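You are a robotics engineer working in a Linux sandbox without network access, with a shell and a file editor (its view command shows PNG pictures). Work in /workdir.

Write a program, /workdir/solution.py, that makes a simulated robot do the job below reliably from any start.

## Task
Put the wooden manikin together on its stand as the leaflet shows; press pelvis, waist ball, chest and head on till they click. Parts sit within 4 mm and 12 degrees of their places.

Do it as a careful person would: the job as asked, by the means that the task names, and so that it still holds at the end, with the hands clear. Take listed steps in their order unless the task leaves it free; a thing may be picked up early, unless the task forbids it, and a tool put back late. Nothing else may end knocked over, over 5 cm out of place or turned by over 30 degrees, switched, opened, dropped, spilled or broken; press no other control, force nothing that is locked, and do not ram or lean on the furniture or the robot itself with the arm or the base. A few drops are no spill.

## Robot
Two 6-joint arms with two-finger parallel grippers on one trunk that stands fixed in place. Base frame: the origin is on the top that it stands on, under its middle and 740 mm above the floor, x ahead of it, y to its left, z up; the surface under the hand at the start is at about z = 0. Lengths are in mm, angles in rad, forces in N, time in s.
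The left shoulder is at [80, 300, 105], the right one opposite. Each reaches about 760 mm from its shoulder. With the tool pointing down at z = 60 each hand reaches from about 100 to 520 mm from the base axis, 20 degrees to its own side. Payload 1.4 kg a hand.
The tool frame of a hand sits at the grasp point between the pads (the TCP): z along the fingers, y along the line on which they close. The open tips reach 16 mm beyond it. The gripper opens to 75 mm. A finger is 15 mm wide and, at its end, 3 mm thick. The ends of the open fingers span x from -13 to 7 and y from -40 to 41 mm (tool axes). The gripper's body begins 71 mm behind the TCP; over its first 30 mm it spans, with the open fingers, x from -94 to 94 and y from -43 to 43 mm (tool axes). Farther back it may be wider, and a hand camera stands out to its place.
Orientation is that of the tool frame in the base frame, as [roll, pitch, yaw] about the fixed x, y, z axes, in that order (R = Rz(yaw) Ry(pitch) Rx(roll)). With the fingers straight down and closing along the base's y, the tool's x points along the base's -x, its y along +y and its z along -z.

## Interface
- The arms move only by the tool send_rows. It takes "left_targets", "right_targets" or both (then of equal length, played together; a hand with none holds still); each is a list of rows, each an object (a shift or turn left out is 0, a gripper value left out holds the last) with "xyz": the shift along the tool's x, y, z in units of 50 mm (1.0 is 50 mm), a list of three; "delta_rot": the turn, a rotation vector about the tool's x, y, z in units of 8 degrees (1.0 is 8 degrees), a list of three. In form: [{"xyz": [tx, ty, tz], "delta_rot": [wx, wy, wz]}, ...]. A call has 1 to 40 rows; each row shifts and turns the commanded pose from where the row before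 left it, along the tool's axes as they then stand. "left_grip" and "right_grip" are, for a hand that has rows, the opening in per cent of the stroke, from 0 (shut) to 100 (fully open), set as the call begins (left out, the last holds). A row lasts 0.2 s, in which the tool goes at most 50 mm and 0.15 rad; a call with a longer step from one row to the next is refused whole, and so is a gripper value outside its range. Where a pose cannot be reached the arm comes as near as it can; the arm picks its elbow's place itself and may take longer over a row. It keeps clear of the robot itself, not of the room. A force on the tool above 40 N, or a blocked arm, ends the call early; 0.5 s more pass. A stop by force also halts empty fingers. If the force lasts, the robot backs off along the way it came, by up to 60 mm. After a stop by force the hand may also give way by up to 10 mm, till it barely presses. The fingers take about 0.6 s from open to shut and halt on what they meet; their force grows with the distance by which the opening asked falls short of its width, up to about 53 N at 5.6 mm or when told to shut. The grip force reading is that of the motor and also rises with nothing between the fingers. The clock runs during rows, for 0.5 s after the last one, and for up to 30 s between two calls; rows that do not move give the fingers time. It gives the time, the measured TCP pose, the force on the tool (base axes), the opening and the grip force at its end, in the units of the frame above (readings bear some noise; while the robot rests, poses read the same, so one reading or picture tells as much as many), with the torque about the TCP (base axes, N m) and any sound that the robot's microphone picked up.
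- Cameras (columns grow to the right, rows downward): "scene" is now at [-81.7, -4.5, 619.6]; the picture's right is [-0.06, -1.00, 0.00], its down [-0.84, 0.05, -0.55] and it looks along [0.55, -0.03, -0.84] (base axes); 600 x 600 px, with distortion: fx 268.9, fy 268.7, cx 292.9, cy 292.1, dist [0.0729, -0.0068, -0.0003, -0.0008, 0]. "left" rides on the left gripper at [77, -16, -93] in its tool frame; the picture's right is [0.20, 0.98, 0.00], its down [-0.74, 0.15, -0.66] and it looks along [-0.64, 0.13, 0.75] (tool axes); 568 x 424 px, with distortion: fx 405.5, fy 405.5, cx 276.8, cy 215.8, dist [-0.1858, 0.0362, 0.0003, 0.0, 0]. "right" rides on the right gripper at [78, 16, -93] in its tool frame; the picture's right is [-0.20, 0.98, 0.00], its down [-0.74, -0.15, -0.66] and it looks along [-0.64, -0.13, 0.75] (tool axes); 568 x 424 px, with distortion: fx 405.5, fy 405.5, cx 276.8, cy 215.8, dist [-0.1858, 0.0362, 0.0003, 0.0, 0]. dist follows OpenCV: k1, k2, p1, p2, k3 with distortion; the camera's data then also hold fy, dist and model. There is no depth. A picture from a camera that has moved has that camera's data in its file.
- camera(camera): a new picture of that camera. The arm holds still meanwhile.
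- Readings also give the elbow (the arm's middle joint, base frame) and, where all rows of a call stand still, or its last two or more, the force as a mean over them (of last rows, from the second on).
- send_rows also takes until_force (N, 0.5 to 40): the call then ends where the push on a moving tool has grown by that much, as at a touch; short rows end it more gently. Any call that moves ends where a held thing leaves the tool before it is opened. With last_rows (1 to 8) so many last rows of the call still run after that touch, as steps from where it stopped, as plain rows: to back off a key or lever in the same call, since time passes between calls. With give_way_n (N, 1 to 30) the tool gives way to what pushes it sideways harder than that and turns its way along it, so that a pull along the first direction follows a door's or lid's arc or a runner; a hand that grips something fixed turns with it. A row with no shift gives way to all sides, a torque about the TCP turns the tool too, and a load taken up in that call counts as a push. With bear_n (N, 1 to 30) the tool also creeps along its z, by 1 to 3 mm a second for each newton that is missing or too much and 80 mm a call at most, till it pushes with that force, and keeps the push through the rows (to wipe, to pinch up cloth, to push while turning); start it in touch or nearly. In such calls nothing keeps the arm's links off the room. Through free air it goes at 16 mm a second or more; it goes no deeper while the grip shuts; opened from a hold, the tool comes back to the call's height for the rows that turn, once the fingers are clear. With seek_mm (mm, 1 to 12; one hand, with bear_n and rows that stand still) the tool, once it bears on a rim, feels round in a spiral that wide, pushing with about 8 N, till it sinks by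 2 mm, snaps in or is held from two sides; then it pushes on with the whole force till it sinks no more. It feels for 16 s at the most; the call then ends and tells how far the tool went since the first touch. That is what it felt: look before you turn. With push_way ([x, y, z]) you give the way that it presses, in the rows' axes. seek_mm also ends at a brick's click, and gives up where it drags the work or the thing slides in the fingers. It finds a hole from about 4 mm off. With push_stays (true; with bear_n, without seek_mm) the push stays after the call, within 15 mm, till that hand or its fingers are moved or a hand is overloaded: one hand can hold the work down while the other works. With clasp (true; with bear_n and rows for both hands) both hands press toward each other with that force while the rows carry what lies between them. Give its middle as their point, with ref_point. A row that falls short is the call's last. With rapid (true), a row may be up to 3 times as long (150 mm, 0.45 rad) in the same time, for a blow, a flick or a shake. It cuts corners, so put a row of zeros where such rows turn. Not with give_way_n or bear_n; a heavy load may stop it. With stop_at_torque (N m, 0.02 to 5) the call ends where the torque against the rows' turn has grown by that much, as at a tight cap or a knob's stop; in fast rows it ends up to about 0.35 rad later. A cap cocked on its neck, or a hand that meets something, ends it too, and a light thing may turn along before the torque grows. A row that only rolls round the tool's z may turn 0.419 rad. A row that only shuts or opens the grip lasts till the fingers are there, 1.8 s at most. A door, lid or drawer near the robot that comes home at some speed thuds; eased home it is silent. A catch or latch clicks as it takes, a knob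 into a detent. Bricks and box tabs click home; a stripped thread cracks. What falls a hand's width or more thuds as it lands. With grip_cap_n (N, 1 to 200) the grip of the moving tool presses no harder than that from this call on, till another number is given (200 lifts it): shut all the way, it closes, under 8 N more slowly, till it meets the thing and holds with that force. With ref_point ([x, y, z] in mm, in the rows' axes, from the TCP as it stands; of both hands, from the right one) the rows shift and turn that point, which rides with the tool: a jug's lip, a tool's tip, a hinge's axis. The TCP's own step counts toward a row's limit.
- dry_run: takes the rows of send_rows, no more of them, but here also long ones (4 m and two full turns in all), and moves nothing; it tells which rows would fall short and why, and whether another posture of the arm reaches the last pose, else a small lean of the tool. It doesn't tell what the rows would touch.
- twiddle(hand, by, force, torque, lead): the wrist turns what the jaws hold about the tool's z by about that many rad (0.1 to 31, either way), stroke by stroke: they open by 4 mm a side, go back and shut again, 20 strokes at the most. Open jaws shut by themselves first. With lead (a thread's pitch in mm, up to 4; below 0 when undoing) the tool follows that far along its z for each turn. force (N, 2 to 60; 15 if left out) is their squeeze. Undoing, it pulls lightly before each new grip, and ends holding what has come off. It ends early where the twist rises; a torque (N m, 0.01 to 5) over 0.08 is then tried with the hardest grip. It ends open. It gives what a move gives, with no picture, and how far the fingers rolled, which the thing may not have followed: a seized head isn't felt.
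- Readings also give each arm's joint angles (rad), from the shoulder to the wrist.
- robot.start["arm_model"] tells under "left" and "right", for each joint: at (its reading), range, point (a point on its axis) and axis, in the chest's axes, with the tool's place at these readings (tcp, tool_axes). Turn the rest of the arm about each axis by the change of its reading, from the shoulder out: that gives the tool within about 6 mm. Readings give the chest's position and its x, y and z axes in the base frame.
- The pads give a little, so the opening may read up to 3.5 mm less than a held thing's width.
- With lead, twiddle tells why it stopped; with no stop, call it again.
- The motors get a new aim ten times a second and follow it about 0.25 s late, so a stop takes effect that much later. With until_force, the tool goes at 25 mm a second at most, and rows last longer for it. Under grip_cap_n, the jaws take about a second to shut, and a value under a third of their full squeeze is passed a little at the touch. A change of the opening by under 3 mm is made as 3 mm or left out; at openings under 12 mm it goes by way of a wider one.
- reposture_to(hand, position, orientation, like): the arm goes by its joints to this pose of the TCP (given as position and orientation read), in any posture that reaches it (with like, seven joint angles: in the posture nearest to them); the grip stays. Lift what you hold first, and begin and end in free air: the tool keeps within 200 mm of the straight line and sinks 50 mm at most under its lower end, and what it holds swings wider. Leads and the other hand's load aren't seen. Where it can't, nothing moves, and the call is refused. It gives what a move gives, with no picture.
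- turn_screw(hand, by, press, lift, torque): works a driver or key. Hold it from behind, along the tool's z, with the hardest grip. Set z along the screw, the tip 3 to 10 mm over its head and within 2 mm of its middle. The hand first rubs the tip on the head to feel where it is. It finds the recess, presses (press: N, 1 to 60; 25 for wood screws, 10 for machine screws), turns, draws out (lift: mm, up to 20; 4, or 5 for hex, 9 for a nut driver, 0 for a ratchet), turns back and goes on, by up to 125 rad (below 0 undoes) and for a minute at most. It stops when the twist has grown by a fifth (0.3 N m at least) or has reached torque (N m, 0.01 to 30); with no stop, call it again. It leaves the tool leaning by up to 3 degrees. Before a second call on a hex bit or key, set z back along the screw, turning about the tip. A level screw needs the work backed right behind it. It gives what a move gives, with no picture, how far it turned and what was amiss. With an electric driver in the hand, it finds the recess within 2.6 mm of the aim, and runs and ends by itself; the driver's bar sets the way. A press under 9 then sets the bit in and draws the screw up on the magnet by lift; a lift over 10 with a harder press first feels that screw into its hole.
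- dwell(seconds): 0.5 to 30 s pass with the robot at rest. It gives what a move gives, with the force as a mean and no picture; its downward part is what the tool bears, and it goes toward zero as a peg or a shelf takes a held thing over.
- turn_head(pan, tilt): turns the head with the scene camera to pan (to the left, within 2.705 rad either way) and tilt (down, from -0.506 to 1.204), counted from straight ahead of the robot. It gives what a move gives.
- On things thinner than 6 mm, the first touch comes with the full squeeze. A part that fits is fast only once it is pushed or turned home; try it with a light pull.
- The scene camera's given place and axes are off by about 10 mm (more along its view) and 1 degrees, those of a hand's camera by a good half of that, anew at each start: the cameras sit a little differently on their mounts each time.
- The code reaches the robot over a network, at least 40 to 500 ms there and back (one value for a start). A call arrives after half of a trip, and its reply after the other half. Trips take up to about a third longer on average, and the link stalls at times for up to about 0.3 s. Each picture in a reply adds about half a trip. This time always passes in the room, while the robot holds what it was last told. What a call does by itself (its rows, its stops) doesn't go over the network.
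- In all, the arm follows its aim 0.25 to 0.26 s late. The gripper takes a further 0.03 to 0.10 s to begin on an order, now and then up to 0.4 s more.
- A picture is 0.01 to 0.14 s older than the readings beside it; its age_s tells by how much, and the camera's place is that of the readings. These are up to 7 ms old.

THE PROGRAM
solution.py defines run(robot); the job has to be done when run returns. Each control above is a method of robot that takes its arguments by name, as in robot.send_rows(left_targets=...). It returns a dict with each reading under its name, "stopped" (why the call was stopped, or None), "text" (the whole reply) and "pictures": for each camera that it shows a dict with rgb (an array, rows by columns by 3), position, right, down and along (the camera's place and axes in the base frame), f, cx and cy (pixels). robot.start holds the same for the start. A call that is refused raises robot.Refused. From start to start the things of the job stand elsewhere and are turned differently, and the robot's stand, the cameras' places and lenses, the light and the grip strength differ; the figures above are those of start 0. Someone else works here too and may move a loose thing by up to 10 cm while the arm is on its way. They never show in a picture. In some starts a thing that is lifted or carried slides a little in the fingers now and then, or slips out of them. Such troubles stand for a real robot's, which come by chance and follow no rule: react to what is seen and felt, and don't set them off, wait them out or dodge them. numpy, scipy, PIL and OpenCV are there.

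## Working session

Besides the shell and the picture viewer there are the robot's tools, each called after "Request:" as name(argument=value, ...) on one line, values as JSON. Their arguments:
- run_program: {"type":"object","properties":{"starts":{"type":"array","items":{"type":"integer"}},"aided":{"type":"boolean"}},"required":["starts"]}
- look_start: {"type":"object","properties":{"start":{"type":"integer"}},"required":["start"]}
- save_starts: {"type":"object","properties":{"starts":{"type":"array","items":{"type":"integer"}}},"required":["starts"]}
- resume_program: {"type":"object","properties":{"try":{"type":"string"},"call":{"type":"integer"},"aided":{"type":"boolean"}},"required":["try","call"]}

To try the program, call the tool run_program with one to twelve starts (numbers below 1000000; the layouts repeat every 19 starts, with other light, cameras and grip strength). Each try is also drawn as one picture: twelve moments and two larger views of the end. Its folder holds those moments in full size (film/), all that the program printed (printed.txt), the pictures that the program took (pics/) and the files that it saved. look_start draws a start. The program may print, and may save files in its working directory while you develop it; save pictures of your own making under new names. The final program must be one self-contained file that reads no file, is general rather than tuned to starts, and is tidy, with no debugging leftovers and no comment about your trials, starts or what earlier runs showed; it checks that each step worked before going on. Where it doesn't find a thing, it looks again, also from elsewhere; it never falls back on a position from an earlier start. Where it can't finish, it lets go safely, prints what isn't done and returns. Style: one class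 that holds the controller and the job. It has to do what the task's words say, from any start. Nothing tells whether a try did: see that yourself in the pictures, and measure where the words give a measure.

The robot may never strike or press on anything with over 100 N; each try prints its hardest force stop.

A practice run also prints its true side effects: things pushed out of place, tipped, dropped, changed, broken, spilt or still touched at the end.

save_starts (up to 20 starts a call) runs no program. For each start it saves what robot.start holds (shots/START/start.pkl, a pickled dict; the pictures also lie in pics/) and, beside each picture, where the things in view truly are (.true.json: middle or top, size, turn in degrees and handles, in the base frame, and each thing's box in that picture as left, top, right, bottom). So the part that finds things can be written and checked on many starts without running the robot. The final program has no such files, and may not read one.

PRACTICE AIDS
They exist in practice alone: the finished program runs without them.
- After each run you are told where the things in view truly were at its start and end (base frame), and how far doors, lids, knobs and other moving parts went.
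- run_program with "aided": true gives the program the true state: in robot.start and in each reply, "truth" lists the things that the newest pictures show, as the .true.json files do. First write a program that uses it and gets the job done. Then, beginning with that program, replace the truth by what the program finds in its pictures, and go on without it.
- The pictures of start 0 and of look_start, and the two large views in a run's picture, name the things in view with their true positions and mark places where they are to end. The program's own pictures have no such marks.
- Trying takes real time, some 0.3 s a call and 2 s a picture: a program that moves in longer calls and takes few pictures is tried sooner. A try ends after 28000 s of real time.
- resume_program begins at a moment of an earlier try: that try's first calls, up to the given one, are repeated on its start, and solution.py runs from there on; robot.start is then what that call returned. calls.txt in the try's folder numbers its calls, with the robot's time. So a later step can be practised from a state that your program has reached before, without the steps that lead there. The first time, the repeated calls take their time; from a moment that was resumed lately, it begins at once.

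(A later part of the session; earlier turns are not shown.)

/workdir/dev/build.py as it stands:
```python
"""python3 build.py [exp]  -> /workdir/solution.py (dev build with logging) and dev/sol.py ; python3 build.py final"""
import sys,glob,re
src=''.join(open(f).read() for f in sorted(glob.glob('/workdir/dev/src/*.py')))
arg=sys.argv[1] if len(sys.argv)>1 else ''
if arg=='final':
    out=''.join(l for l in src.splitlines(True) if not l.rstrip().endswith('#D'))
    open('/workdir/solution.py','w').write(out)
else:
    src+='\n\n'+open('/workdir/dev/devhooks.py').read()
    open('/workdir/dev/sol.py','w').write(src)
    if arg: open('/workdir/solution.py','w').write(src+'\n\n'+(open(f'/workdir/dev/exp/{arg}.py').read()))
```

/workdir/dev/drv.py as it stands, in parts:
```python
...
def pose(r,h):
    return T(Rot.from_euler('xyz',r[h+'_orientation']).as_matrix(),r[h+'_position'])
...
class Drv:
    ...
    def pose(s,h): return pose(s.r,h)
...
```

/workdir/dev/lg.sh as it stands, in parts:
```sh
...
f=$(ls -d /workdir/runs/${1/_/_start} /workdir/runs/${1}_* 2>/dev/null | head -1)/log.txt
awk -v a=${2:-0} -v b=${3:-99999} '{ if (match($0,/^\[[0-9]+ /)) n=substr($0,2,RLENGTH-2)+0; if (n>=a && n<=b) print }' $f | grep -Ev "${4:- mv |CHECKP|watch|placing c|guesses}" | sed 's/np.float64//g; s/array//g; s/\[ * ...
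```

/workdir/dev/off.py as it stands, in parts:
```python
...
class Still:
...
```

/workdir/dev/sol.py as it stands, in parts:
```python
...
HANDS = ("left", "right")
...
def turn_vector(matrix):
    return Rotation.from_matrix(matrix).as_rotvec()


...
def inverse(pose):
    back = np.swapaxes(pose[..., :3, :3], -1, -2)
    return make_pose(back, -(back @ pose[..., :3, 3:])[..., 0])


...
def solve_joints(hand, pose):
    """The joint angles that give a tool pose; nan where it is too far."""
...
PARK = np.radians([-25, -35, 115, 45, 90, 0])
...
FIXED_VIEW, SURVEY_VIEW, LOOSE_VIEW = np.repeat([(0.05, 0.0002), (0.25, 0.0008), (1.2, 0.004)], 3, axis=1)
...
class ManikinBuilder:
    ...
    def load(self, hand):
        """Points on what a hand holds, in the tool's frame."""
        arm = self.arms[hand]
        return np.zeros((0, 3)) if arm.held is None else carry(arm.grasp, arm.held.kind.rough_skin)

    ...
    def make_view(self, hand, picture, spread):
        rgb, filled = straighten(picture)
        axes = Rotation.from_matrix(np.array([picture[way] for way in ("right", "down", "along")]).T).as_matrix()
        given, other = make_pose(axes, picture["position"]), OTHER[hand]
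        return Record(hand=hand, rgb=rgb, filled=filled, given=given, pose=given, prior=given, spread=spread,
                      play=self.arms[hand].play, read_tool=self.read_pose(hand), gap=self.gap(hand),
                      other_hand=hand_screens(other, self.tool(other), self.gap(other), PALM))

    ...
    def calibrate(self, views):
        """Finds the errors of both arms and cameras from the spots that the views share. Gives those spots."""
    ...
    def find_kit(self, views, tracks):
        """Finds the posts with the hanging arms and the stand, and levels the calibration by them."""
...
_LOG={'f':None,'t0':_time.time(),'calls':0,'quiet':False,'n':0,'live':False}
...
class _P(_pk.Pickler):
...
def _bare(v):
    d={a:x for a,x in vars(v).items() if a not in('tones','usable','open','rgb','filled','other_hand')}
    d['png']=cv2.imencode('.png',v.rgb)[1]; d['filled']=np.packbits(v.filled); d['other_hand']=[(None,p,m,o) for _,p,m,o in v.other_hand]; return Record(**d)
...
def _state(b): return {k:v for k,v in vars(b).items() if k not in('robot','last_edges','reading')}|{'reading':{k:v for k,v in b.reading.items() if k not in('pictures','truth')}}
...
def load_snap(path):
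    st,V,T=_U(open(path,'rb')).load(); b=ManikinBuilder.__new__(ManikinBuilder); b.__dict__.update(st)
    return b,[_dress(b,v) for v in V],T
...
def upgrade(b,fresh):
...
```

Request:
run_program(starts=[22,25,26,27,29,30,31,34,35,37])

```text
start 22: the program crashed; ended at 104 s after 56 calls; force stops 0; side effects: none; picture: runs/028_start22/film.png
truly, at the start (base frame, mm): manikin foot middle [435.0, 82.0, 25.0], turned 119.0 degrees; manikin shin middle [404.0, -182.0, 44.0], turned -10.0 degrees; manikin thigh middle [173.0, 143.0, 13.0], turned 88.0 degrees; manikin foot middle [457.0, -68.0, 25.0], turned -67.0 degrees; manikin shin middle [130.0, -49.0, 35.0], turned -122.0 degrees; manikin thigh middle [346.0, 99.0, 46.0], turned -153.0 degrees; manikin arm middle [425.0, 211.0, 88.0], turned 90.0 degrees; manikin arm middle [425.0, -281.0, 88.0], turned -90.0 degrees; manikin pelvis middle [214.0, -40.0, 30.0], turned -89.0 degrees; manikin waist ball middle [168.0, -121.0, 12.0], turned -134.0 degrees; manikin chest middle [429.0, -3.0, 27.0], turned 88.0 degrees; manikin head middle [299.0, -258.0, 22.0], turned 174.0 degrees; folded orange t-shirt middle [335.0, 432.0, 31.0], turned -89.0 degrees; folded orange t-shirt middle [343.0, 437.0, 10.0], turned -91.0 degrees; blue towel middle [329.0, -541.0, 27.0], its own corners [[376.0, -579.0, 7.0], [429.0, -474.0, 9.0], [271.0, -449.0, 7.0], [244.0, -633.0, 50.0]], 24% lying open; manikin stand middle [335.0, -40.0, 94.0], turned -90.0 degrees
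truly, at the end (base frame, mm): manikin foot middle [435.0, 82.0, 25.0], turned 119.0 degrees; manikin shin middle [404.0, -182.0, 44.0], turned -10.0 degrees; manikin thigh middle [173.0, 143.0, 13.0], turned 88.0 degrees; manikin foot middle [457.0, -68.0, 25.0], turned -67.0 degrees; manikin shin middle [130.0, -49.0, 35.0], turned -122.0 degrees; manikin thigh middle [346.0, 99.0, 46.0], turned -153.0 degrees; manikin arm middle [425.0, 211.0, 88.0], turned 90.0 degrees; manikin arm middle [425.0, -281.0, 88.0], turned -90.0 degrees; manikin pelvis middle [214.0, -40.0, 30.0], turned -89.0 degrees; manikin waist ball middle [168.0, -121.0, 12.0], turned -134.0 degrees; manikin chest middle [429.0, -3.0, 27.0], turned 88.0 degrees; manikin head middle [299.0, -258.0, 22.0], turned 174.0 degrees; folded orange t-shirt middle [335.0, 432.0, 31.0], turned -89.0 degrees; folded orange t-shirt middle [343.0, 437.0, 10.0], turned -91.0 degrees; blue towel middle [329.0, -541.0, 27.0], its own corners [[376.0, -579.0, 7.0], [429.0, -474.0, 9.0], [271.0, -449.0, 7.0], [244.0, -633.0, 50.0]], 24% lying open; white tray middle [370.0, -540.0, 13.0], turned -90.0 degrees
Traceback (most recent call last):
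  File "solution.py", line 1934, in run
    with suppress(KeyError): b.look_round()
                             ~~~~~~~~~~~~^^
  File "solution.py", line 1750, in look_round
    self.keep_survey(views)  #D
    ~~~~~~~~~~~~~~~~^^^^^^^
  File "solution.py", line 1887, in _keep_survey
    with open(f'v_{tag}.pkl','wb') as f: _P(f).dump((_state(self),[_bare(v) for v in views],[]))
                                         ~~~~~~~~~~^^^^^^^^^^^^^^^^^^^^^^^^^^^^^^^^^^^^^^^^^^^^^
AttributeError: Can't get local object 'run.<locals>.stop'

start 25: the program crashed; ended at 107 s after 56 calls; force stops 0; side effects: none; picture: runs/028_start25/film.png
truly, at the start (base frame, mm): manikin foot middle [284.0, 269.0, 25.0], turned -125.0 degrees; manikin shin middle [320.0, -128.0, 44.0], turned -176.0 degrees; manikin thigh middle [242.0, -98.0, 46.0], turned 171.0 degrees; manikin foot middle [219.0, 219.0, 25.0], turned -110.0 degrees; manikin shin middle [161.0, 120.0, 35.0], turned 67.0 degrees; manikin thigh middle [170.0, 45.0, 13.0], turned -95.0 degrees; manikin arm middle [425.0, 211.0, 88.0], turned 90.0 degrees; manikin arm middle [425.0, -281.0, 88.0], turned -90.0 degrees; manikin pelvis middle [132.0, -75.0, 21.0], turned -91.0 degrees; manikin waist ball middle [263.0, -188.0, 26.0], turned -160.0 degrees; manikin chest middle [459.0, 84.0, 27.0], turned 40.0 degrees; manikin head middle [446.0, -162.0, 22.0], turned 161.0 degrees; folded orange t-shirt middle [335.0, 432.0, 31.0], turned -89.0 degrees; folded orange t-shirt middle [343.0, 437.0, 10.0], turned -91.0 degrees; blue towel middle [329.0, -541.0, 27.0], its own corners [[376.0, -579.0, 7.0], [429.0, -474.0, 9.0], [271.0, -449.0, 7.0], [244.0, -633.0, 50.0]], 24% lying open; manikin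 stand middle [335.0, -40.0, 94.0], turned -90.0 degrees
truly, at the end (base frame, mm): manikin foot middle [284.0, 269.0, 25.0], turned -125.0 degrees; manikin shin middle [320.0, -128.0, 44.0], turned -176.0 degrees; manikin thigh middle [242.0, -98.0, 46.0], turned 171.0 degrees; manikin foot middle [219.0, 219.0, 25.0], turned -110.0 degrees; manikin shin middle [161.0, 120.0, 35.0], turned 67.0 degrees; manikin thigh middle [170.0, 45.0, 13.0], turned -95.0 degrees; manikin arm middle [425.0, 211.0, 88.0], turned 90.0 degrees; manikin arm middle [425.0, -281.0, 88.0], turned -90.0 degrees; manikin pelvis middle [132.0, -75.0, 21.0], turned -91.0 degrees; manikin waist ball middle [263.0, -188.0, 26.0], turned -160.0 degrees; manikin chest middle [459.0, 84.0, 27.0], turned 40.0 degrees; manikin head middle [446.0, -162.0, 22.0], turned 161.0 degrees; folded orange t-shirt middle [335.0, 432.0, 31.0], turned -89.0 degrees; folded orange t-shirt middle [343.0, 437.0, 10.0], turned -91.0 degrees; blue towel middle [329.0, -541.0, 27.0], its own corners [[376.0, -579.0, 7.0], [429.0, -474.0, 9.0], [271.0, -449.0, 7.0], [244.0, -633.0, 50.0]], 24% lying open; white tray middle [370.0, -540.0, 13.0], turned -90.0 degrees
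Traceback (most recent call last):
  File "solution.py", line 1934, in run
    with suppress(KeyError): b.look_round()
                             ~~~~~~~~~~~~^^
  File "solution.py", line 1750, in look_round
    self.keep_survey(views)  #D
    ~~~~~~~~~~~~~~~~^^^^^^^
  File "solution.py", line 1887, in _keep_survey
    with open(f'v_{tag}.pkl','wb') as f: _P(f).dump((_state(self),[_bare(v) for v in views],[]))
                                         ~~~~~~~~~~^^^^^^^^^^^^^^^^^^^^^^^^^^^^^^^^^^^^^^^^^^^^^
AttributeError: Can't get local object 'run.<locals>.stop'

start 26: the program crashed; ended at 108 s after 56 calls; force stops 0; side effects: none; picture: runs/028_start26/film.png
truly, at the start (base frame, mm): manikin foot middle [482.0, 209.0, 25.0], turned 107.0 degrees; manikin shin middle [232.0, -94.0, 44.0], turned -24.0 degrees; manikin thigh middle [117.0, -5.0, 37.0], turned 128.0 degrees; manikin foot middle [298.0, 260.0, 25.0], turned 35.0 degrees; manikin shin middle [389.0, 180.0, 44.0], turned 164.0 degrees; manikin thigh middle [164.0, -141.0, 13.0], turned -101.0 degrees; manikin arm middle [425.0, 211.0, 88.0], turned 90.0 degrees; manikin arm middle [425.0, -281.0, 88.0], turned -90.0 degrees; manikin pelvis middle [120.0, -156.0, 21.0], turned 129.0 degrees; manikin waist ball middle [351.0, 63.0, 26.0], turned 175.0 degrees; manikin chest middle [521.0, -297.0, 27.0], turned 20.0 degrees; manikin head middle [456.0, -409.0, 13.0], turned 127.0 degrees; folded orange t-shirt middle [335.0, 432.0, 31.0], turned -89.0 degrees; folded orange t-shirt middle [343.0, 437.0, 10.0], turned -91.0 degrees; blue towel middle [329.0, -541.0, 27.0], its own corners [[376.0, -579.0, 7.0], [429.0, -474.0, 9.0], [271.0, -449.0, 7.0], [244.0, -633.0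, 50.0]], 24% lying open; manikin stand middle [335.0, -40.0, 94.0], turned -90.0 degrees
truly, at the end (base frame, mm): manikin foot middle [482.0, 209.0, 25.0], turned 107.0 degrees; manikin shin middle [232.0, -94.0, 44.0], turned -24.0 degrees; manikin thigh middle [117.0, -5.0, 37.0], turned 128.0 degrees; manikin foot middle [298.0, 260.0, 25.0], turned 35.0 degrees; manikin shin middle [389.0, 180.0, 44.0], turned 164.0 degrees; manikin thigh middle [164.0, -141.0, 13.0], turned -101.0 degrees; manikin arm middle [425.0, 211.0, 88.0], turned 90.0 degrees; manikin arm middle [425.0, -281.0, 88.0], turned -90.0 degrees; manikin pelvis middle [120.0, -156.0, 21.0], turned 129.0 degrees; manikin waist ball middle [351.0, 63.0, 26.0], turned 175.0 degrees; manikin chest middle [521.0, -297.0, 27.0], turned 20.0 degrees; manikin head middle [456.0, -409.0, 13.0], turned 127.0 degrees; folded orange t-shirt middle [335.0, 432.0, 31.0], turned -89.0 degrees; folded orange t-shirt middle [343.0, 437.0, 10.0], turned -91.0 degrees; blue towel middle [329.0, -541.0, 27.0], its own corners [[376.0, -579.0, 7.0], [429.0, -474.0, 9.0], [271.0, -449.0, 7.0], [244.0, -633.0, 50.0]], 24% lying open; white tray middle [370.0, -540.0, 13.0], turned -90.0 degrees
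Traceback (most recent call last):
  File "solution.py", line 1934, in run
    with suppress(KeyError): b.look_round()
                             ~~~~~~~~~~~~^^
  File "solution.py", line 1750, in look_round
    self.keep_survey(views)  #D
    ~~~~~~~~~~~~~~~~^^^^^^^
  File "solution.py", line 1887, in _keep_survey
    with open(f'v_{tag}.pkl','wb') as f: _P(f).dump((_state(self),[_bare(v) for v in views],[]))
                                         ~~~~~~~~~~^^^^^^^^^^^^^^^^^^^^^^^^^^^^^^^^^^^^^^^^^^^^^
AttributeError: Can't get local object 'run.<locals>.stop'

start 27: the program crashed; ended at 109 s after 56 calls; force stops 0; side effects: none; picture: runs/028_start27/film.png
truly, at the start (base frame, mm): manikin foot middle [434.0, 27.0, 25.0], turned 177.0 degrees; manikin shin middle [196.0, -129.0, 44.0], turned 11.0 degrees; manikin thigh middle [213.0, 132.0, 46.0], turned -91.0 degrees; manikin foot middle [259.0, 225.0, 24.0], turned 11.0 degrees; manikin shin middle [316.0, 51.0, 44.0], turned 18.0 degrees; manikin thigh middle [261.0, 7.0, 46.0], turned -5.0 degrees; manikin arm middle [375.0, 161.0, 88.0], turned 90.0 degrees; manikin arm middle [375.0, -331.0, 88.0], turned -90.0 degrees; manikin pelvis middle [177.0, -181.0, 30.0], turned 2.0 degrees; manikin waist ball middle [178.0, 2.0, 26.0], turned 156.0 degrees; manikin chest middle [389.0, -265.0, 27.0], turned 164.0 degrees; manikin head middle [229.0, -363.0, 22.0], turned -109.0 degrees; folded orange t-shirt middle [285.0, 382.0, 31.0], turned -89.0 degrees; folded orange t-shirt middle [293.0, 387.0, 10.0], turned -91.0 degrees; manikin kit board middle [410.0, -90.0, 72.0], turned -90.0 degrees; manikin stand middle [285.0, -90.0, 94.0], turned -90.0 degrees
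truly, at the end (base frame, mm): manikin foot middle [434.0, 27.0, 25.0], turned 177.0 degrees; manikin shin middle [196.0, -129.0, 44.0], turned 11.0 degrees; manikin thigh middle [213.0, 132.0, 46.0], turned -91.0 degrees; manikin foot middle [259.0, 225.0, 24.0], turned 11.0 degrees; manikin shin middle [316.0, 51.0, 44.0], turned 18.0 degrees; manikin thigh middle [261.0, 7.0, 46.0], turned -5.0 degrees; manikin arm middle [375.0, 161.0, 88.0], turned 90.0 degrees; manikin arm middle [375.0, -331.0, 88.0], turned -90.0 degrees; manikin pelvis middle [177.0, -181.0, 30.0], turned 2.0 degrees; manikin waist ball middle [178.0, 2.0, 26.0], turned 156.0 degrees; manikin chest middle [389.0, -265.0, 27.0], turned 164.0 degrees; manikin head middle [229.0, -363.0, 22.0], turned -109.0 degrees; folded orange t-shirt middle [285.0, 382.0, 31.0], turned -89.0 degrees; folded orange t-shirt middle [293.0, 387.0, 10.0], turned -91.0 degrees; blue towel middle [279.0, -591.0, 27.0], its own corners [[326.0, -629.0, 7.0], [379.0, -524.0, 9.0], [221.0, -499.0, 7.0], [194.0, -683.0, 50.0]], 24% lying open; white tray middle [320.0, -590.0, 13.0], turned -90.0 degrees
Traceback (most recent call last):
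  File "solution.py", line 1934, in run
    with suppress(KeyError): b.look_round()
                             ~~~~~~~~~~~~^^
  File "solution.py", line 1750, in look_round
    self.keep_survey(views)  #D
    ~~~~~~~~~~~~~~~~^^^^^^^
  File "solution.py", line 1887, in _keep_survey
    with open(f'v_{tag}.pkl','wb') as f: _P(f).dump((_state(self),[_bare(v) for v in views],[]))
                                         ~~~~~~~~~~^^^^^^^^^^^^^^^^^^^^^^^^^^^^^^^^^^^^^^^^^^^^^
AttributeError: Can't get local object 'run.<locals>.stop'

start 29: the program crashed; ended at 114 s after 56 calls; force stops 0; side effects: none; picture: runs/028_start29/film.png
truly, at the start (base frame, mm): manikin foot middle [451.0, 132.0, 25.0], turned -46.0 degrees; manikin shin middle [281.0, 231.0, 44.0], turned 134.0 degrees; manikin thigh middle [225.0, -23.0, 46.0], turned 79.0 degrees; manikin foot middle [228.0, 285.0, 25.0], turned 29.0 degrees; manikin shin middle [176.0, -42.0, 11.0], turned 99.0 degrees; manikin thigh middle [321.0, 129.0, 46.0], turned -167.0 degrees; manikin arm middle [425.0, 261.0, 88.0], turned 90.0 degrees; manikin arm middle [425.0, -231.0, 88.0], turned -90.0 degrees; manikin pelvis middle [350.0, -125.0, 30.0], turned -90.0 degrees; manikin waist ball middle [159.0, -21.0, 17.0], turned -68.0 degrees; manikin chest middle [458.0, 40.0, 27.0], turned 164.0 degrees; manikin head middle [158.0, -135.0, 13.0], turned -39.0 degrees; folded orange t-shirt middle [335.0, 482.0, 31.0], turned -89.0 degrees; blue towel middle [329.0, -491.0, 27.0], its own corners [[376.0, -529.0, 7.0], [429.0, -424.0, 9.0], [271.0, -399.0, 7.0], [244.0, -583.0, 50.0]], 24% lying open; white tray middle [370.0, -490.0, 13.0], turned -90.0 degrees; folded orange t-shirt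 middle [343.0, 487.0, 10.0], turned -91.0 degrees
truly, at the end (base frame, mm): manikin foot middle [451.0, 132.0, 25.0], turned -46.0 degrees; manikin shin middle [281.0, 231.0, 44.0], turned 134.0 degrees; manikin thigh middle [225.0, -23.0, 46.0], turned 79.0 degrees; manikin foot middle [228.0, 285.0, 25.0], turned 29.0 degrees; manikin shin middle [176.0, -42.0, 11.0], turned 99.0 degrees; manikin thigh middle [321.0, 129.0, 46.0], turned -167.0 degrees; manikin arm middle [425.0, 261.0, 88.0], turned 90.0 degrees; manikin arm middle [425.0, -231.0, 88.0], turned -90.0 degrees; manikin pelvis middle [350.0, -125.0, 30.0], turned -90.0 degrees; manikin waist ball middle [159.0, -21.0, 17.0], turned -68.0 degrees; manikin chest middle [458.0, 40.0, 27.0], turned 164.0 degrees; manikin head middle [158.0, -135.0, 13.0], turned -39.0 degrees; blue towel middle [329.0, -491.0, 27.0], its own corners [[376.0, -529.0, 7.0], [429.0, -424.0, 9.0], [271.0, -399.0, 7.0], [244.0, -583.0, 50.0]], 24% lying open; folded orange t-shirt middle [335.0, 482.0, 31.0], turned -89.0 degrees; white tray middle [370.0, -490.0, 13.0], turned -90.0 degrees; folded orange t-shirt middle [343.0, 487.0, 10.0], turned -91.0 degrees
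Traceback (most recent call last):
  File "solution.py", line 1934, in run
    with suppress(KeyError): b.look_round()
                             ~~~~~~~~~~~~^^
  File "solution.py", line 1750, in look_round
    self.keep_survey(views)  #D
    ~~~~~~~~~~~~~~~~^^^^^^^
  File "solution.py", line 1887, in _keep_survey
    with open(f'v_{tag}.pkl','wb') as f: _P(f).dump((_state(self),[_bare(v) for v in views],[]))
                                         ~~~~~~~~~~^^^^^^^^^^^^^^^^^^^^^^^^^^^^^^^^^^^^^^^^^^^^^
AttributeError: Can't get local object 'run.<locals>.stop'

start 30: the program crashed; ended at 117 s after 56 calls; force stops 0; side effects: none; picture: runs/028_start30/film.png
truly, at the start (base frame, mm): manikin foot middle [489.0, 158.0, 25.0], turned 80.0 degrees; manikin shin middle [146.0, -127.0, 35.0], turned 143.0 degrees; manikin thigh middle [404.0, -273.0, 46.0], turned 173.0 degrees; manikin foot middle [313.0, 136.0, 25.0], turned -54.0 degrees; manikin shin middle [401.0, -46.0, 44.0], turned 115.0 degrees; manikin thigh middle [153.0, 19.0, 37.0], turned 124.0 degrees; manikin arm middle [425.0, 111.0, 88.0], turned 90.0 degrees; manikin arm middle [425.0, -381.0, 88.0], turned -90.0 degrees; manikin pelvis middle [333.0, -295.0, 30.0], turned -48.0 degrees; manikin waist ball middle [163.0, -237.0, 17.0], turned -33.0 degrees; manikin chest middle [459.0, -128.0, 27.0], turned 36.0 degrees; manikin head middle [308.0, -392.0, 22.0], turned -86.0 degrees; folded orange t-shirt middle [335.0, 332.0, 31.0], turned -89.0 degrees; folded orange t-shirt middle [343.0, 337.0, 10.0], turned -91.0 degrees; manikin stand middle [335.0, -140.0, 94.0], turned -90.0 degrees; manikin kit board middle [460.0, -140.0, 72.0], turned -90.0 degrees
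truly, at the end (base frame, mm): manikin foot middle [489.0, 158.0, 25.0], turned 80.0 degrees; manikin shin middle [146.0, -127.0, 35.0], turned 143.0 degrees; manikin thigh middle [404.0, -273.0, 46.0], turned 173.0 degrees; manikin foot middle [313.0, 136.0, 25.0], turned -54.0 degrees; manikin shin middle [401.0, -46.0, 44.0], turned 115.0 degrees; manikin thigh middle [153.0, 19.0, 37.0], turned 124.0 degrees; manikin arm middle [425.0, 111.0, 88.0], turned 90.0 degrees; manikin arm middle [425.0, -381.0, 88.0], turned -90.0 degrees; manikin pelvis middle [333.0, -295.0, 30.0], turned -48.0 degrees; manikin waist ball middle [163.0, -237.0, 17.0], turned -33.0 degrees; manikin chest middle [459.0, -128.0, 27.0], turned 36.0 degrees; manikin head middle [308.0, -392.0, 22.0], turned -86.0 degrees; folded orange t-shirt middle [335.0, 332.0, 31.0], turned -89.0 degrees; folded orange t-shirt middle [343.0, 337.0, 10.0], turned -91.0 degrees; corner rest middle [365.0, 561.0, 6.0], turned -90.0 degrees; brass corner middle [402.0, 563.0, 14.0], turned -90.0 degrees
Traceback (most recent call last):
  File "solution.py", line 1934, in run
    with suppress(KeyError): b.look_round()
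                             ~~~~~~~~~~~~^^
  File "solution.py", line 1750, in look_round
    self.keep_survey(views)  #D
    ~~~~~~~~~~~~~~~~^^^^^^^
  File "solution.py", line 1887, in _keep_survey
    with open(f'v_{tag}.pkl','wb') as f: _P(f).dump((_state(self),[_bare(v) for v in views],[]))
                                         ~~~~~~~~~~^^^^^^^^^^^^^^^^^^^^^^^^^^^^^^^^^^^^^^^^^^^^^
AttributeError: Can't get local object 'run.<locals>.stop'

start 31: the program crashed; ended at 107 s after 56 calls; force stops 0; side effects: none; picture: runs/028_start31/film.png
truly, at the start (base frame, mm): manikin foot middle [484.0, 250.0, 25.0], turned 89.0 degrees; manikin shin middle [371.0, 185.0, 44.0], turned 42.0 degrees; manikin thigh middle [110.0, 130.0, 37.0], turned -11.0 degrees; manikin foot middle [455.0, 51.0, 25.0], turned -110.0 degrees; manikin shin middle [247.0, 177.0, 44.0], turned 10.0 degrees; manikin thigh middle [275.0, 66.0, 46.0], turned 129.0 degrees; manikin arm middle [425.0, 211.0, 88.0], turned 90.0 degrees; manikin arm middle [425.0, -281.0, 88.0], turned -90.0 degrees; manikin pelvis middle [201.0, -51.0, 28.0], turned -32.0 degrees; manikin waist ball middle [238.0, -169.0, 26.0], turned 144.0 degrees; manikin chest middle [403.0, -206.0, 27.0], turned -21.0 degrees; manikin head middle [262.0, -285.0, 22.0], turned 158.0 degrees; folded orange t-shirt middle [335.0, 432.0, 31.0], turned -89.0 degrees; folded orange t-shirt middle [343.0, 437.0, 10.0], turned -91.0 degrees; blue towel middle [329.0, -541.0, 27.0], its own corners [[376.0, -579.0, 7.0], [429.0, -474.0, 9.0], [271.0, -449.0, 7.0], [244.0, -633.0, 50.0]], 24% lying open; manikin stand middle [335.0, -40.0, 94.0], turned -90.0 degrees
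truly, at the end (base frame, mm): manikin foot middle [484.0, 250.0, 25.0], turned 89.0 degrees; manikin shin middle [371.0, 185.0, 44.0], turned 42.0 degrees; manikin thigh middle [110.0, 130.0, 37.0], turned -11.0 degrees; manikin foot middle [455.0, 51.0, 25.0], turned -110.0 degrees; manikin shin middle [247.0, 177.0, 44.0], turned 10.0 degrees; manikin thigh middle [275.0, 66.0, 46.0], turned 129.0 degrees; manikin arm middle [425.0, 211.0, 88.0], turned 90.0 degrees; manikin arm middle [425.0, -281.0, 88.0], turned -90.0 degrees; manikin pelvis middle [201.0, -51.0, 28.0], turned -32.0 degrees; manikin waist ball middle [238.0, -169.0, 26.0], turned 144.0 degrees; manikin chest middle [403.0, -206.0, 27.0], turned -21.0 degrees; manikin head middle [262.0, -285.0, 22.0], turned 158.0 degrees; folded orange t-shirt middle [335.0, 432.0, 31.0], turned -89.0 degrees; folded orange t-shirt middle [343.0, 437.0, 10.0], turned -91.0 degrees; blue towel middle [329.0, -541.0, 27.0], its own corners [[376.0, -579.0, 7.0], [429.0, -474.0, 9.0], [271.0, -449.0, 7.0], [244.0, -633.0, 50.0]], 24% lying open; white tray middle [370.0, -540.0, 13.0], turned -90.0 degrees
Traceback (most recent call last):
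  File "solution.py", line 1934, in run
    with suppress(KeyError): b.look_round()
                             ~~~~~~~~~~~~^^
  File "solution.py", line 1750, in look_round
    self.keep_survey(views)  #D
    ~~~~~~~~~~~~~~~~^^^^^^^
  File "solution.py", line 1887, in _keep_survey
    with open(f'v_{tag}.pkl','wb') as f: _P(f).dump((_state(self),[_bare(v) for v in views],[]))
                                         ~~~~~~~~~~^^^^^^^^^^^^^^^^^^^^^^^^^^^^^^^^^^^^^^^^^^^^^
AttributeError: Can't get local object 'run.<locals>.stop'

start 34: the program crashed; ended at 115 s after 56 calls; force stops 0; side effects: none; picture: runs/028_start34/film.png
truly, at the start (base frame, mm): manikin foot middle [310.0, 150.0, 25.0], turned -91.0 degrees; manikin shin middle [255.0, -27.0, 44.0], turned -34.0 degrees; manikin thigh middle [178.0, -102.0, 37.0], turned -148.0 degrees; manikin foot middle [421.0, 202.0, 10.0], turned 133.0 degrees; manikin shin middle [130.0, -129.0, 35.0], turned 131.0 degrees; manikin thigh middle [295.0, 43.0, 46.0], turned -55.0 degrees; manikin arm middle [425.0, 111.0, 88.0], turned 90.0 degrees; manikin arm middle [425.0, -381.0, 88.0], turned -90.0 degrees; manikin pelvis middle [220.0, -245.0, 30.0], turned -108.0 degrees; manikin waist ball middle [374.0, 38.0, 26.0], turned 69.0 degrees; manikin chest middle [445.0, 5.0, 27.0], turned 84.0 degrees; manikin head middle [485.0, -398.0, 22.0], turned -76.0 degrees; folded orange t-shirt middle [335.0, 332.0, 31.0], turned -89.0 degrees; folded orange t-shirt middle [343.0, 337.0, 10.0], turned -91.0 degrees; manikin stand middle [335.0, -140.0, 94.0], turned -90.0 degrees; manikin kit board middle [460.0, -140.0, 72.0], turned -90.0 degrees
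truly, at the end (base frame, mm): manikin foot middle [310.0, 150.0, 25.0], turned -91.0 degrees; manikin shin middle [255.0, -27.0, 44.0], turned -34.0 degrees; manikin thigh middle [178.0, -102.0, 37.0], turned -148.0 degrees; manikin foot middle [421.0, 202.0, 10.0], turned 133.0 degrees; manikin shin middle [130.0, -129.0, 35.0], turned 131.0 degrees; manikin thigh middle [295.0, 43.0, 46.0], turned -55.0 degrees; manikin arm middle [425.0, 111.0, 88.0], turned 90.0 degrees; manikin arm middle [425.0, -381.0, 88.0], turned -90.0 degrees; manikin pelvis middle [220.0, -245.0, 30.0], turned -108.0 degrees; manikin waist ball middle [374.0, 38.0, 26.0], turned 69.0 degrees; manikin chest middle [445.0, 5.0, 27.0], turned 84.0 degrees; manikin head middle [485.0, -398.0, 22.0], turned -76.0 degrees; folded orange t-shirt middle [335.0, 332.0, 31.0], turned -89.0 degrees; folded orange t-shirt middle [343.0, 337.0, 10.0], turned -91.0 degrees; brass corner middle [322.0, 563.0, 14.0], turned -90.0 degrees; brass corner middle [242.0, 563.0, 14.0], turned -90.0 degrees
Traceback (most recent call last):
  File "solution.py", line 1934, in run
    with suppress(KeyError): b.look_round()
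                             ~~~~~~~~~~~~^^
  File "solution.py", line 1750, in look_round
    self.keep_survey(views)  #D
    ~~~~~~~~~~~~~~~~^^^^^^^
  File "solution.py", line 1887, in _keep_survey
    with open(f'v_{tag}.pkl','wb') as f: _P(f).dump((_state(self),[_bare(v) for v in views],[]))
                                         ~~~~~~~~~~^^^^^^^^^^^^^^^^^^^^^^^^^^^^^^^^^^^^^^^^^^^^^
AttributeError: Can't get local object 'run.<locals>.stop'

start 35: the program crashed; ended at 103 s after 56 calls; force stops 0; side effects: none; picture: runs/028_start35/film.png
truly, at the start (base frame, mm): manikin foot middle [465.0, 101.0, 25.0], turned -19.0 degrees; manikin shin middle [165.0, 87.0, 35.0], turned 11.0 degrees; manikin thigh middle [325.0, 77.0, 46.0], turned 144.0 degrees; manikin foot middle [230.0, 254.0, 10.0], turned -65.0 degrees; manikin shin middle [217.0, -48.0, 44.0], turned -102.0 degrees; manikin thigh middle [238.0, 42.0, 46.0], turned -117.0 degrees; manikin arm middle [425.0, 161.0, 88.0], turned 90.0 degrees; manikin arm middle [425.0, -331.0, 88.0], turned -90.0 degrees; manikin pelvis middle [192.0, -233.0, 26.0], turned -157.0 degrees; manikin waist ball middle [229.0, -167.0, 26.0], turned 112.0 degrees; manikin chest middle [465.0, -128.0, 27.0], turned -126.0 degrees; manikin head middle [234.0, -352.0, 22.0], turned 138.0 degrees; folded orange t-shirt middle [335.0, 382.0, 31.0], turned -89.0 degrees; folded orange t-shirt middle [343.0, 387.0, 10.0], turned -91.0 degrees; manikin stand middle [335.0, -90.0, 94.0], turned -90.0 degrees; manikin kit board middle [460.0, -90.0, 72.0], turned -90.0 degrees
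truly, at the end (base frame, mm): manikin foot middle [465.0, 101.0, 25.0], turned -19.0 degrees; manikin shin middle [165.0, 87.0, 35.0], turned 11.0 degrees; manikin thigh middle [325.0, 77.0, 46.0], turned 144.0 degrees; manikin foot middle [230.0, 254.0, 10.0], turned -65.0 degrees; manikin shin middle [217.0, -48.0, 44.0], turned -102.0 degrees; manikin thigh middle [238.0, 42.0, 46.0], turned -117.0 degrees; manikin arm middle [425.0, 161.0, 88.0], turned 90.0 degrees; manikin arm middle [425.0, -331.0, 88.0], turned -90.0 degrees; manikin pelvis middle [192.0, -233.0, 26.0], turned -157.0 degrees; manikin waist ball middle [229.0, -167.0, 26.0], turned 112.0 degrees; manikin chest middle [465.0, -128.0, 27.0], turned -126.0 degrees; manikin head middle [234.0, -352.0, 22.0], turned 138.0 degrees; folded orange t-shirt middle [335.0, 382.0, 31.0], turned -89.0 degrees; folded orange t-shirt middle [343.0, 387.0, 10.0], turned -91.0 degrees; blue towel middle [329.0, -591.0, 27.0], its own corners [[376.0, -629.0, 7.0], [429.0, -524.0, 9.0], [271.0, -499.0, 7.0], [244.0, -683.0, 50.0]], 24% lying open; white tray middle [370.0, -590.0, 13.0], turned -90.0 degrees
Traceback (most recent call last):
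  File "solution.py", line 1934, in run
    with suppress(KeyError): b.look_round()
                             ~~~~~~~~~~~~^^
  File "solution.py", line 1750, in look_round
    self.keep_survey(views)  #D
    ~~~~~~~~~~~~~~~~^^^^^^^
  File "solution.py", line 1887, in _keep_survey
    with open(f'v_{tag}.pkl','wb') as f: _P(f).dump((_state(self),[_bare(v) for v in views],[]))
                                         ~~~~~~~~~~^^^^^^^^^^^^^^^^^^^^^^^^^^^^^^^^^^^^^^^^^^^^^
AttributeError: Can't get local object 'run.<locals>.stop'

start 37: the program crashed; ended at 108 s after 56 calls; force stops 0; side effects: none; picture: runs/028_start37/film.png
truly, at the start (base frame, mm): manikin foot middle [474.0, 198.0, 10.0], turned -78.0 degrees; manikin shin middle [212.0, -205.0, 44.0], turned -123.0 degrees; manikin thigh middle [111.0, -147.0, 37.0], turned -97.0 degrees; manikin foot middle [216.0, 163.0, 25.0], turned 61.0 degrees; manikin shin middle [276.0, -46.0, 44.0], turned -102.0 degrees; manikin thigh middle [144.0, -70.0, 37.0], turned -114.0 degrees; manikin arm middle [425.0, 111.0, 88.0], turned 90.0 degrees; manikin arm middle [425.0, -381.0, 88.0], turned -90.0 degrees; manikin pelvis middle [386.0, -269.0, 30.0], turned 38.0 degrees; manikin waist ball middle [328.0, 30.0, 26.0], turned -116.0 degrees; manikin chest middle [193.0, -297.0, 23.0], turned -10.0 degrees; manikin head middle [468.0, -109.0, 22.0], turned 71.0 degrees; folded orange t-shirt middle [335.0, 332.0, 31.0], turned -89.0 degrees; folded orange t-shirt middle [343.0, 337.0, 10.0], turned -91.0 degrees; manikin stand middle [335.0, -140.0, 94.0], turned -90.0 degrees; manikin kit board middle [460.0, -140.0, 72.0], turned -90.0 degrees
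truly, at the end (base frame, mm): manikin foot middle [474.0, 198.0, 10.0], turned -78.0 degrees; manikin shin middle [212.0, -205.0, 44.0], turned -123.0 degrees; manikin thigh middle [111.0, -147.0, 37.0], turned -97.0 degrees; manikin foot middle [216.0, 163.0, 25.0], turned 61.0 degrees; manikin shin middle [276.0, -46.0, 44.0], turned -102.0 degrees; manikin thigh middle [144.0, -70.0, 37.0], turned -114.0 degrees; manikin arm middle [425.0, 111.0, 88.0], turned 90.0 degrees; manikin arm middle [425.0, -381.0, 88.0], turned -90.0 degrees; manikin pelvis middle [386.0, -269.0, 30.0], turned 38.0 degrees; manikin waist ball middle [328.0, 30.0, 26.0], turned -116.0 degrees; manikin chest middle [193.0, -297.0, 23.0], turned -10.0 degrees; manikin head middle [468.0, -109.0, 22.0], turned 71.0 degrees; folded orange t-shirt middle [335.0, 332.0, 31.0], turned -89.0 degrees; folded orange t-shirt middle [343.0, 337.0, 10.0], turned -91.0 degrees; corner rest middle [365.0, 561.0, 6.0], turned -90.0 degrees; brass corner middle [402.0, 563.0, 14.0], turned -90.0 degrees
Traceback (most recent call last):
  File "solution.py", line 1934, in run
    with suppress(KeyError): b.look_round()
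                             ~~~~~~~~~~~~^^
  File "solution.py", line 1750, in look_round
    self.keep_survey(views)  #D
    ~~~~~~~~~~~~~~~~^^^^^^^
  File "solution.py", line 1887, in _keep_survey
    with open(f'v_{tag}.pkl','wb') as f: _P(f).dump((_state(self),[_bare(v) for v in views],[]))
                                         ~~~~~~~~~~^^^^^^^^^^^^^^^^^^^^^^^^^^^^^^^^^^^^^^^^^^^^^
AttributeError: Can't get local object 'run.<locals>.stop'
```

```bash
cd /workdir/dev; export OMP_NUM_THREADS=1 OPENBLAS_NUM_THREADS=1; python3 build.py main; ls /workdir/runs/028_start22/pics | head -8 | tr '\n' ' '; ls /workdir/runs/028_start22/pics | wc -l; cat /workdir/runs/028_start22/pics/003*.json | tr -d ' \n' | cut -c1-600; echo; python3 - <<'E'
from off import *
for r in ('027_start1','027_start14'):
    b,V,_=load_snap(f'/workdir/runs/{r}/v_survey.pkl')
    print(len(V),[ (inverse(v.read_tool)@v.given)[:3,3] for v in V[::8]], np.degrees(turn_vector((inverse(V[0].read_tool)@V[0].given)[:3,:3])), V[3].play)
E
```

```text
000_left.json 000_left.png 000_right.json 000_right.png 000_scene.json 000_scene.png 007_left.json 007_left.png 56

25 [array([ 76.41, -16.24, -92.98]), array([ 76.18, -16.03, -92.85]), array([ 77.17,  17.02, -94.29]), array([ 76.91,  17.26, -94.17])] [-34.31 -28.07  74.73] [-1.  1. -1. -1. -1.  1.]
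25 [array([ 76.04, -16.08, -92.97]), array([ 76.03, -16.05, -92.97]), array([ 76.97,  17.09, -94.06]), array([ 76.61,  17.1 , -94.26])] [-34.31 -27.83  74.72] [-1.  1. -1. -1. -1.  1.]cat: '/workdir/runs/028_start22/pics/003*.json': No such file or directory
```

```bash
cd /workdir/dev; export OMP_NUM_THREADS=1 OPENBLAS_NUM_THREADS=1; cat /workdir/runs/028_start22/pics/007_left.json | tr -d ' \n' | cut -c1-500; echo; cat > t25.py <<'E'
from off import *
import os
b0,V0,_=load_snap('/workdir/runs/027_start1/v_survey.pkl')
M={v.hand:inverse(v.read_tool)@v.given for v in V0}
for d in sorted(glob.glob('/workdir/runs/028_start*')):
    n=int(d.split('start')[1]); b=ManikinBuilder(Still(n)); V=[]; last={h:PARK for h in HANDS}
    b.reading=dict(b0.reading)
    for f in sorted(glob.glob(d+'/pics/*.json'))[3:]:
        p=json.load(open(f)); h=os.path.basename(f)[4:-5]; p['rgb']=cv2.imread(f[:-4]+'png')[...,::-1]
        v=b.make_view(h,p,FIXED_VIEW); v.read_tool=v.given@inverse(M[h]); q=solve_joints(h,v.read_tool); v.play=np.tanh((q-last[h])/0.015); last[h]=q; v.gap=75.0; V.append(v)
    with open(d+'/v_survey.pkl','wb') as f: sol._P(f).dump((sol._state(b),[sol._bare(v) for v in V],[]))
    print(n,len(V))
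E
python3 t25.py
```

```text
{"position":[187.1,402.6,334.8],"right":[0.8133,0.2451,0.5277],"down":[-0.108,-0.8275,0.5509],"along":[0.5717,-0.5051,-0.6466],"f":405.5,"cx":276.8,"cy":215.8,"fy":405.5,"dist":[-0.1858,0.0362,0.0003,0.0,0],"model":"radial","age_s":0.04}

22 25
25 25
26 25
27 25
29 25
30 25
31 25
34 25
35 25
37 25
```

```bash
cd /workdir/dev; export OMP_NUM_THREADS=1 OPENBLAS_NUM_THREADS=1; cat >> off.py <<'E'
SURVEYS={0:'021_start0',**{n:f'027_start{n}' for n in (1,2,4,5,9,13,14,17)},**{n%19:f'028_start{n}' for n in (22,25,26,27,29,30,31,34,35,37)}}
def dump(b,V,path):
    with open(path,'wb') as f: sol._P(f).dump((sol._state(b),[sol._bare(v) for v in V],[]))
def load(path):
    b,V,T=load_snap(path); upgrade(b,ManikinBuilder(Still(0)).arms)
    for k,v in vars(ManikinBuilder(Still(0))).items(): b.__dict__.setdefault(k,v)
    return b,V
def quiet(q=True): sol._LOG['quiet']=q
E
cat > t26.py <<'E'
from off import *
import resource
quiet(); cv2.setNumThreads(1)
for n in sorted(SURVEYS)[int(sys.argv[1])::2]:
    b,V=load(f'/workdir/runs/{SURVEYS[n]}/v_survey.pkl')
    try: b.find_kit(V,b.calibrate(V))
    except Exception as e: print(n,e)
    print(n,b.last_cal,np.array([t.support for t in b.things]),b.things[0].pose[:3,3],resource.getrusage(0).ru_maxrss//1000,flush=True)
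    dump(b,V,f'/workdir/tmp/kit_{n}.pkl'); del b,V
E
(python3 t26.py 0 > /workdir/tmp/o0.txt 2>&1 &) ; python3 t26.py 1 > /workdir/tmp/o1.txt 2>&1; sleep 25; cat /workdir/tmp/o[01].txt | sed 's/np.float64//g' | sort -n | cut -c1-150
```

```text
0 ((0.24237726726437098), (0.43657021244217553)) [0.64 0.47 0.51 0.76 0.64] [333.47 -48.88   8.98] 459
1 ((0.2247904816971118), (0.44597589310726826)) [0.71 0.48 0.55 0.7  0.65] [ 324.06 -143.03    8.96] 461
2 ((0.23646661437787178), (0.674928054295583)) [0.66 0.49 0.52 0.72 0.62] [270.53  12.16   8.98] 460
3 ((0.2408539711091658), (0.4425339877643813)) [0.67 0.49 0.51 0.74 0.63] [329.84 -41.05   8.98] 462
4 ((0.2362951580322313), (0.5808572119664651)) [0.72 0.48 0.5  0.67 0.55] [ 336.79 -142.16    8.97] 462
5 ((0.2481841385764493), (0.5515297362701859)) [0.69 0.47 0.56 0.75 0.63] [344.68 -44.42   8.98] 462
6 ((0.25755733426501265), (0.5080339894987749)) [0.68 0.45 0.49 0.7  0.58] [336.34 -40.16   8.98] 462
7 ((0.2362565029671462), (0.547794169294974)) [0.7  0.49 0.54 0.73 0.61] [343.75 -41.35   8.99] 463
8 ((0.24988100785431044), (0.7149754969243496)) [0.65 0.46 0.44 0.62 0.62] [297.48 -88.31   8.98] 462
9 ((0.2251118070222222), (0.4996844571823624)) [0.73 0.52 0.56 0.7  0.61] [ 323.8  -193.24    8.98] 463
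10 ((0.22239303572047858), (0.5043454487436003)) [0.72 0.54 0.56 0.69 0.63] [333.22   3.76   9.  ] 463
11 ((0.23952126801237966), (0.5456327718638718)) [0.69 0.45 0.5  0.7  0.63] [ 343.16 -143.19    8.98] 463
12 ((0.2307575957809964), (0.39658913124056916)) [0.73 0.51 0.52 0.78 0.64] [329.7  -38.85   8.97] 463
13 ((0.23174303014039063), (0.7826798775401527)) [0.69 0.45 0.51 0.66 0.59] [ 332.65 -133.9     8.99] 463
14 ((0.24642923557367774), (1.3262355877964167)) [0.71 0.51 0.55 0.74 0.64] [338.22 -47.33   8.99] 463
15 ((0.25129288472157074), (0.40547247179267876)) [0.71 0.46 0.5  0.67 0.62] [ 326.65 -141.68    8.98] 466
16 ((0.2323903914711906), (0.44201081997629244)) [0.72 0.46 0.56 0.72 0.66] [334.34 -88.21   8.97] 463
17 ((0.2716901919537229), (0.3926816138946459)) [0.64 0.46 0.48 0.66 0.6 ] [273.    11.82   8.98] 466
18 ((0.2311997101671232), (0.44370466266117137)) [0.7  0.48 0.53 0.69 0.64] [ 330.87 -141.12    8.97] 463
```

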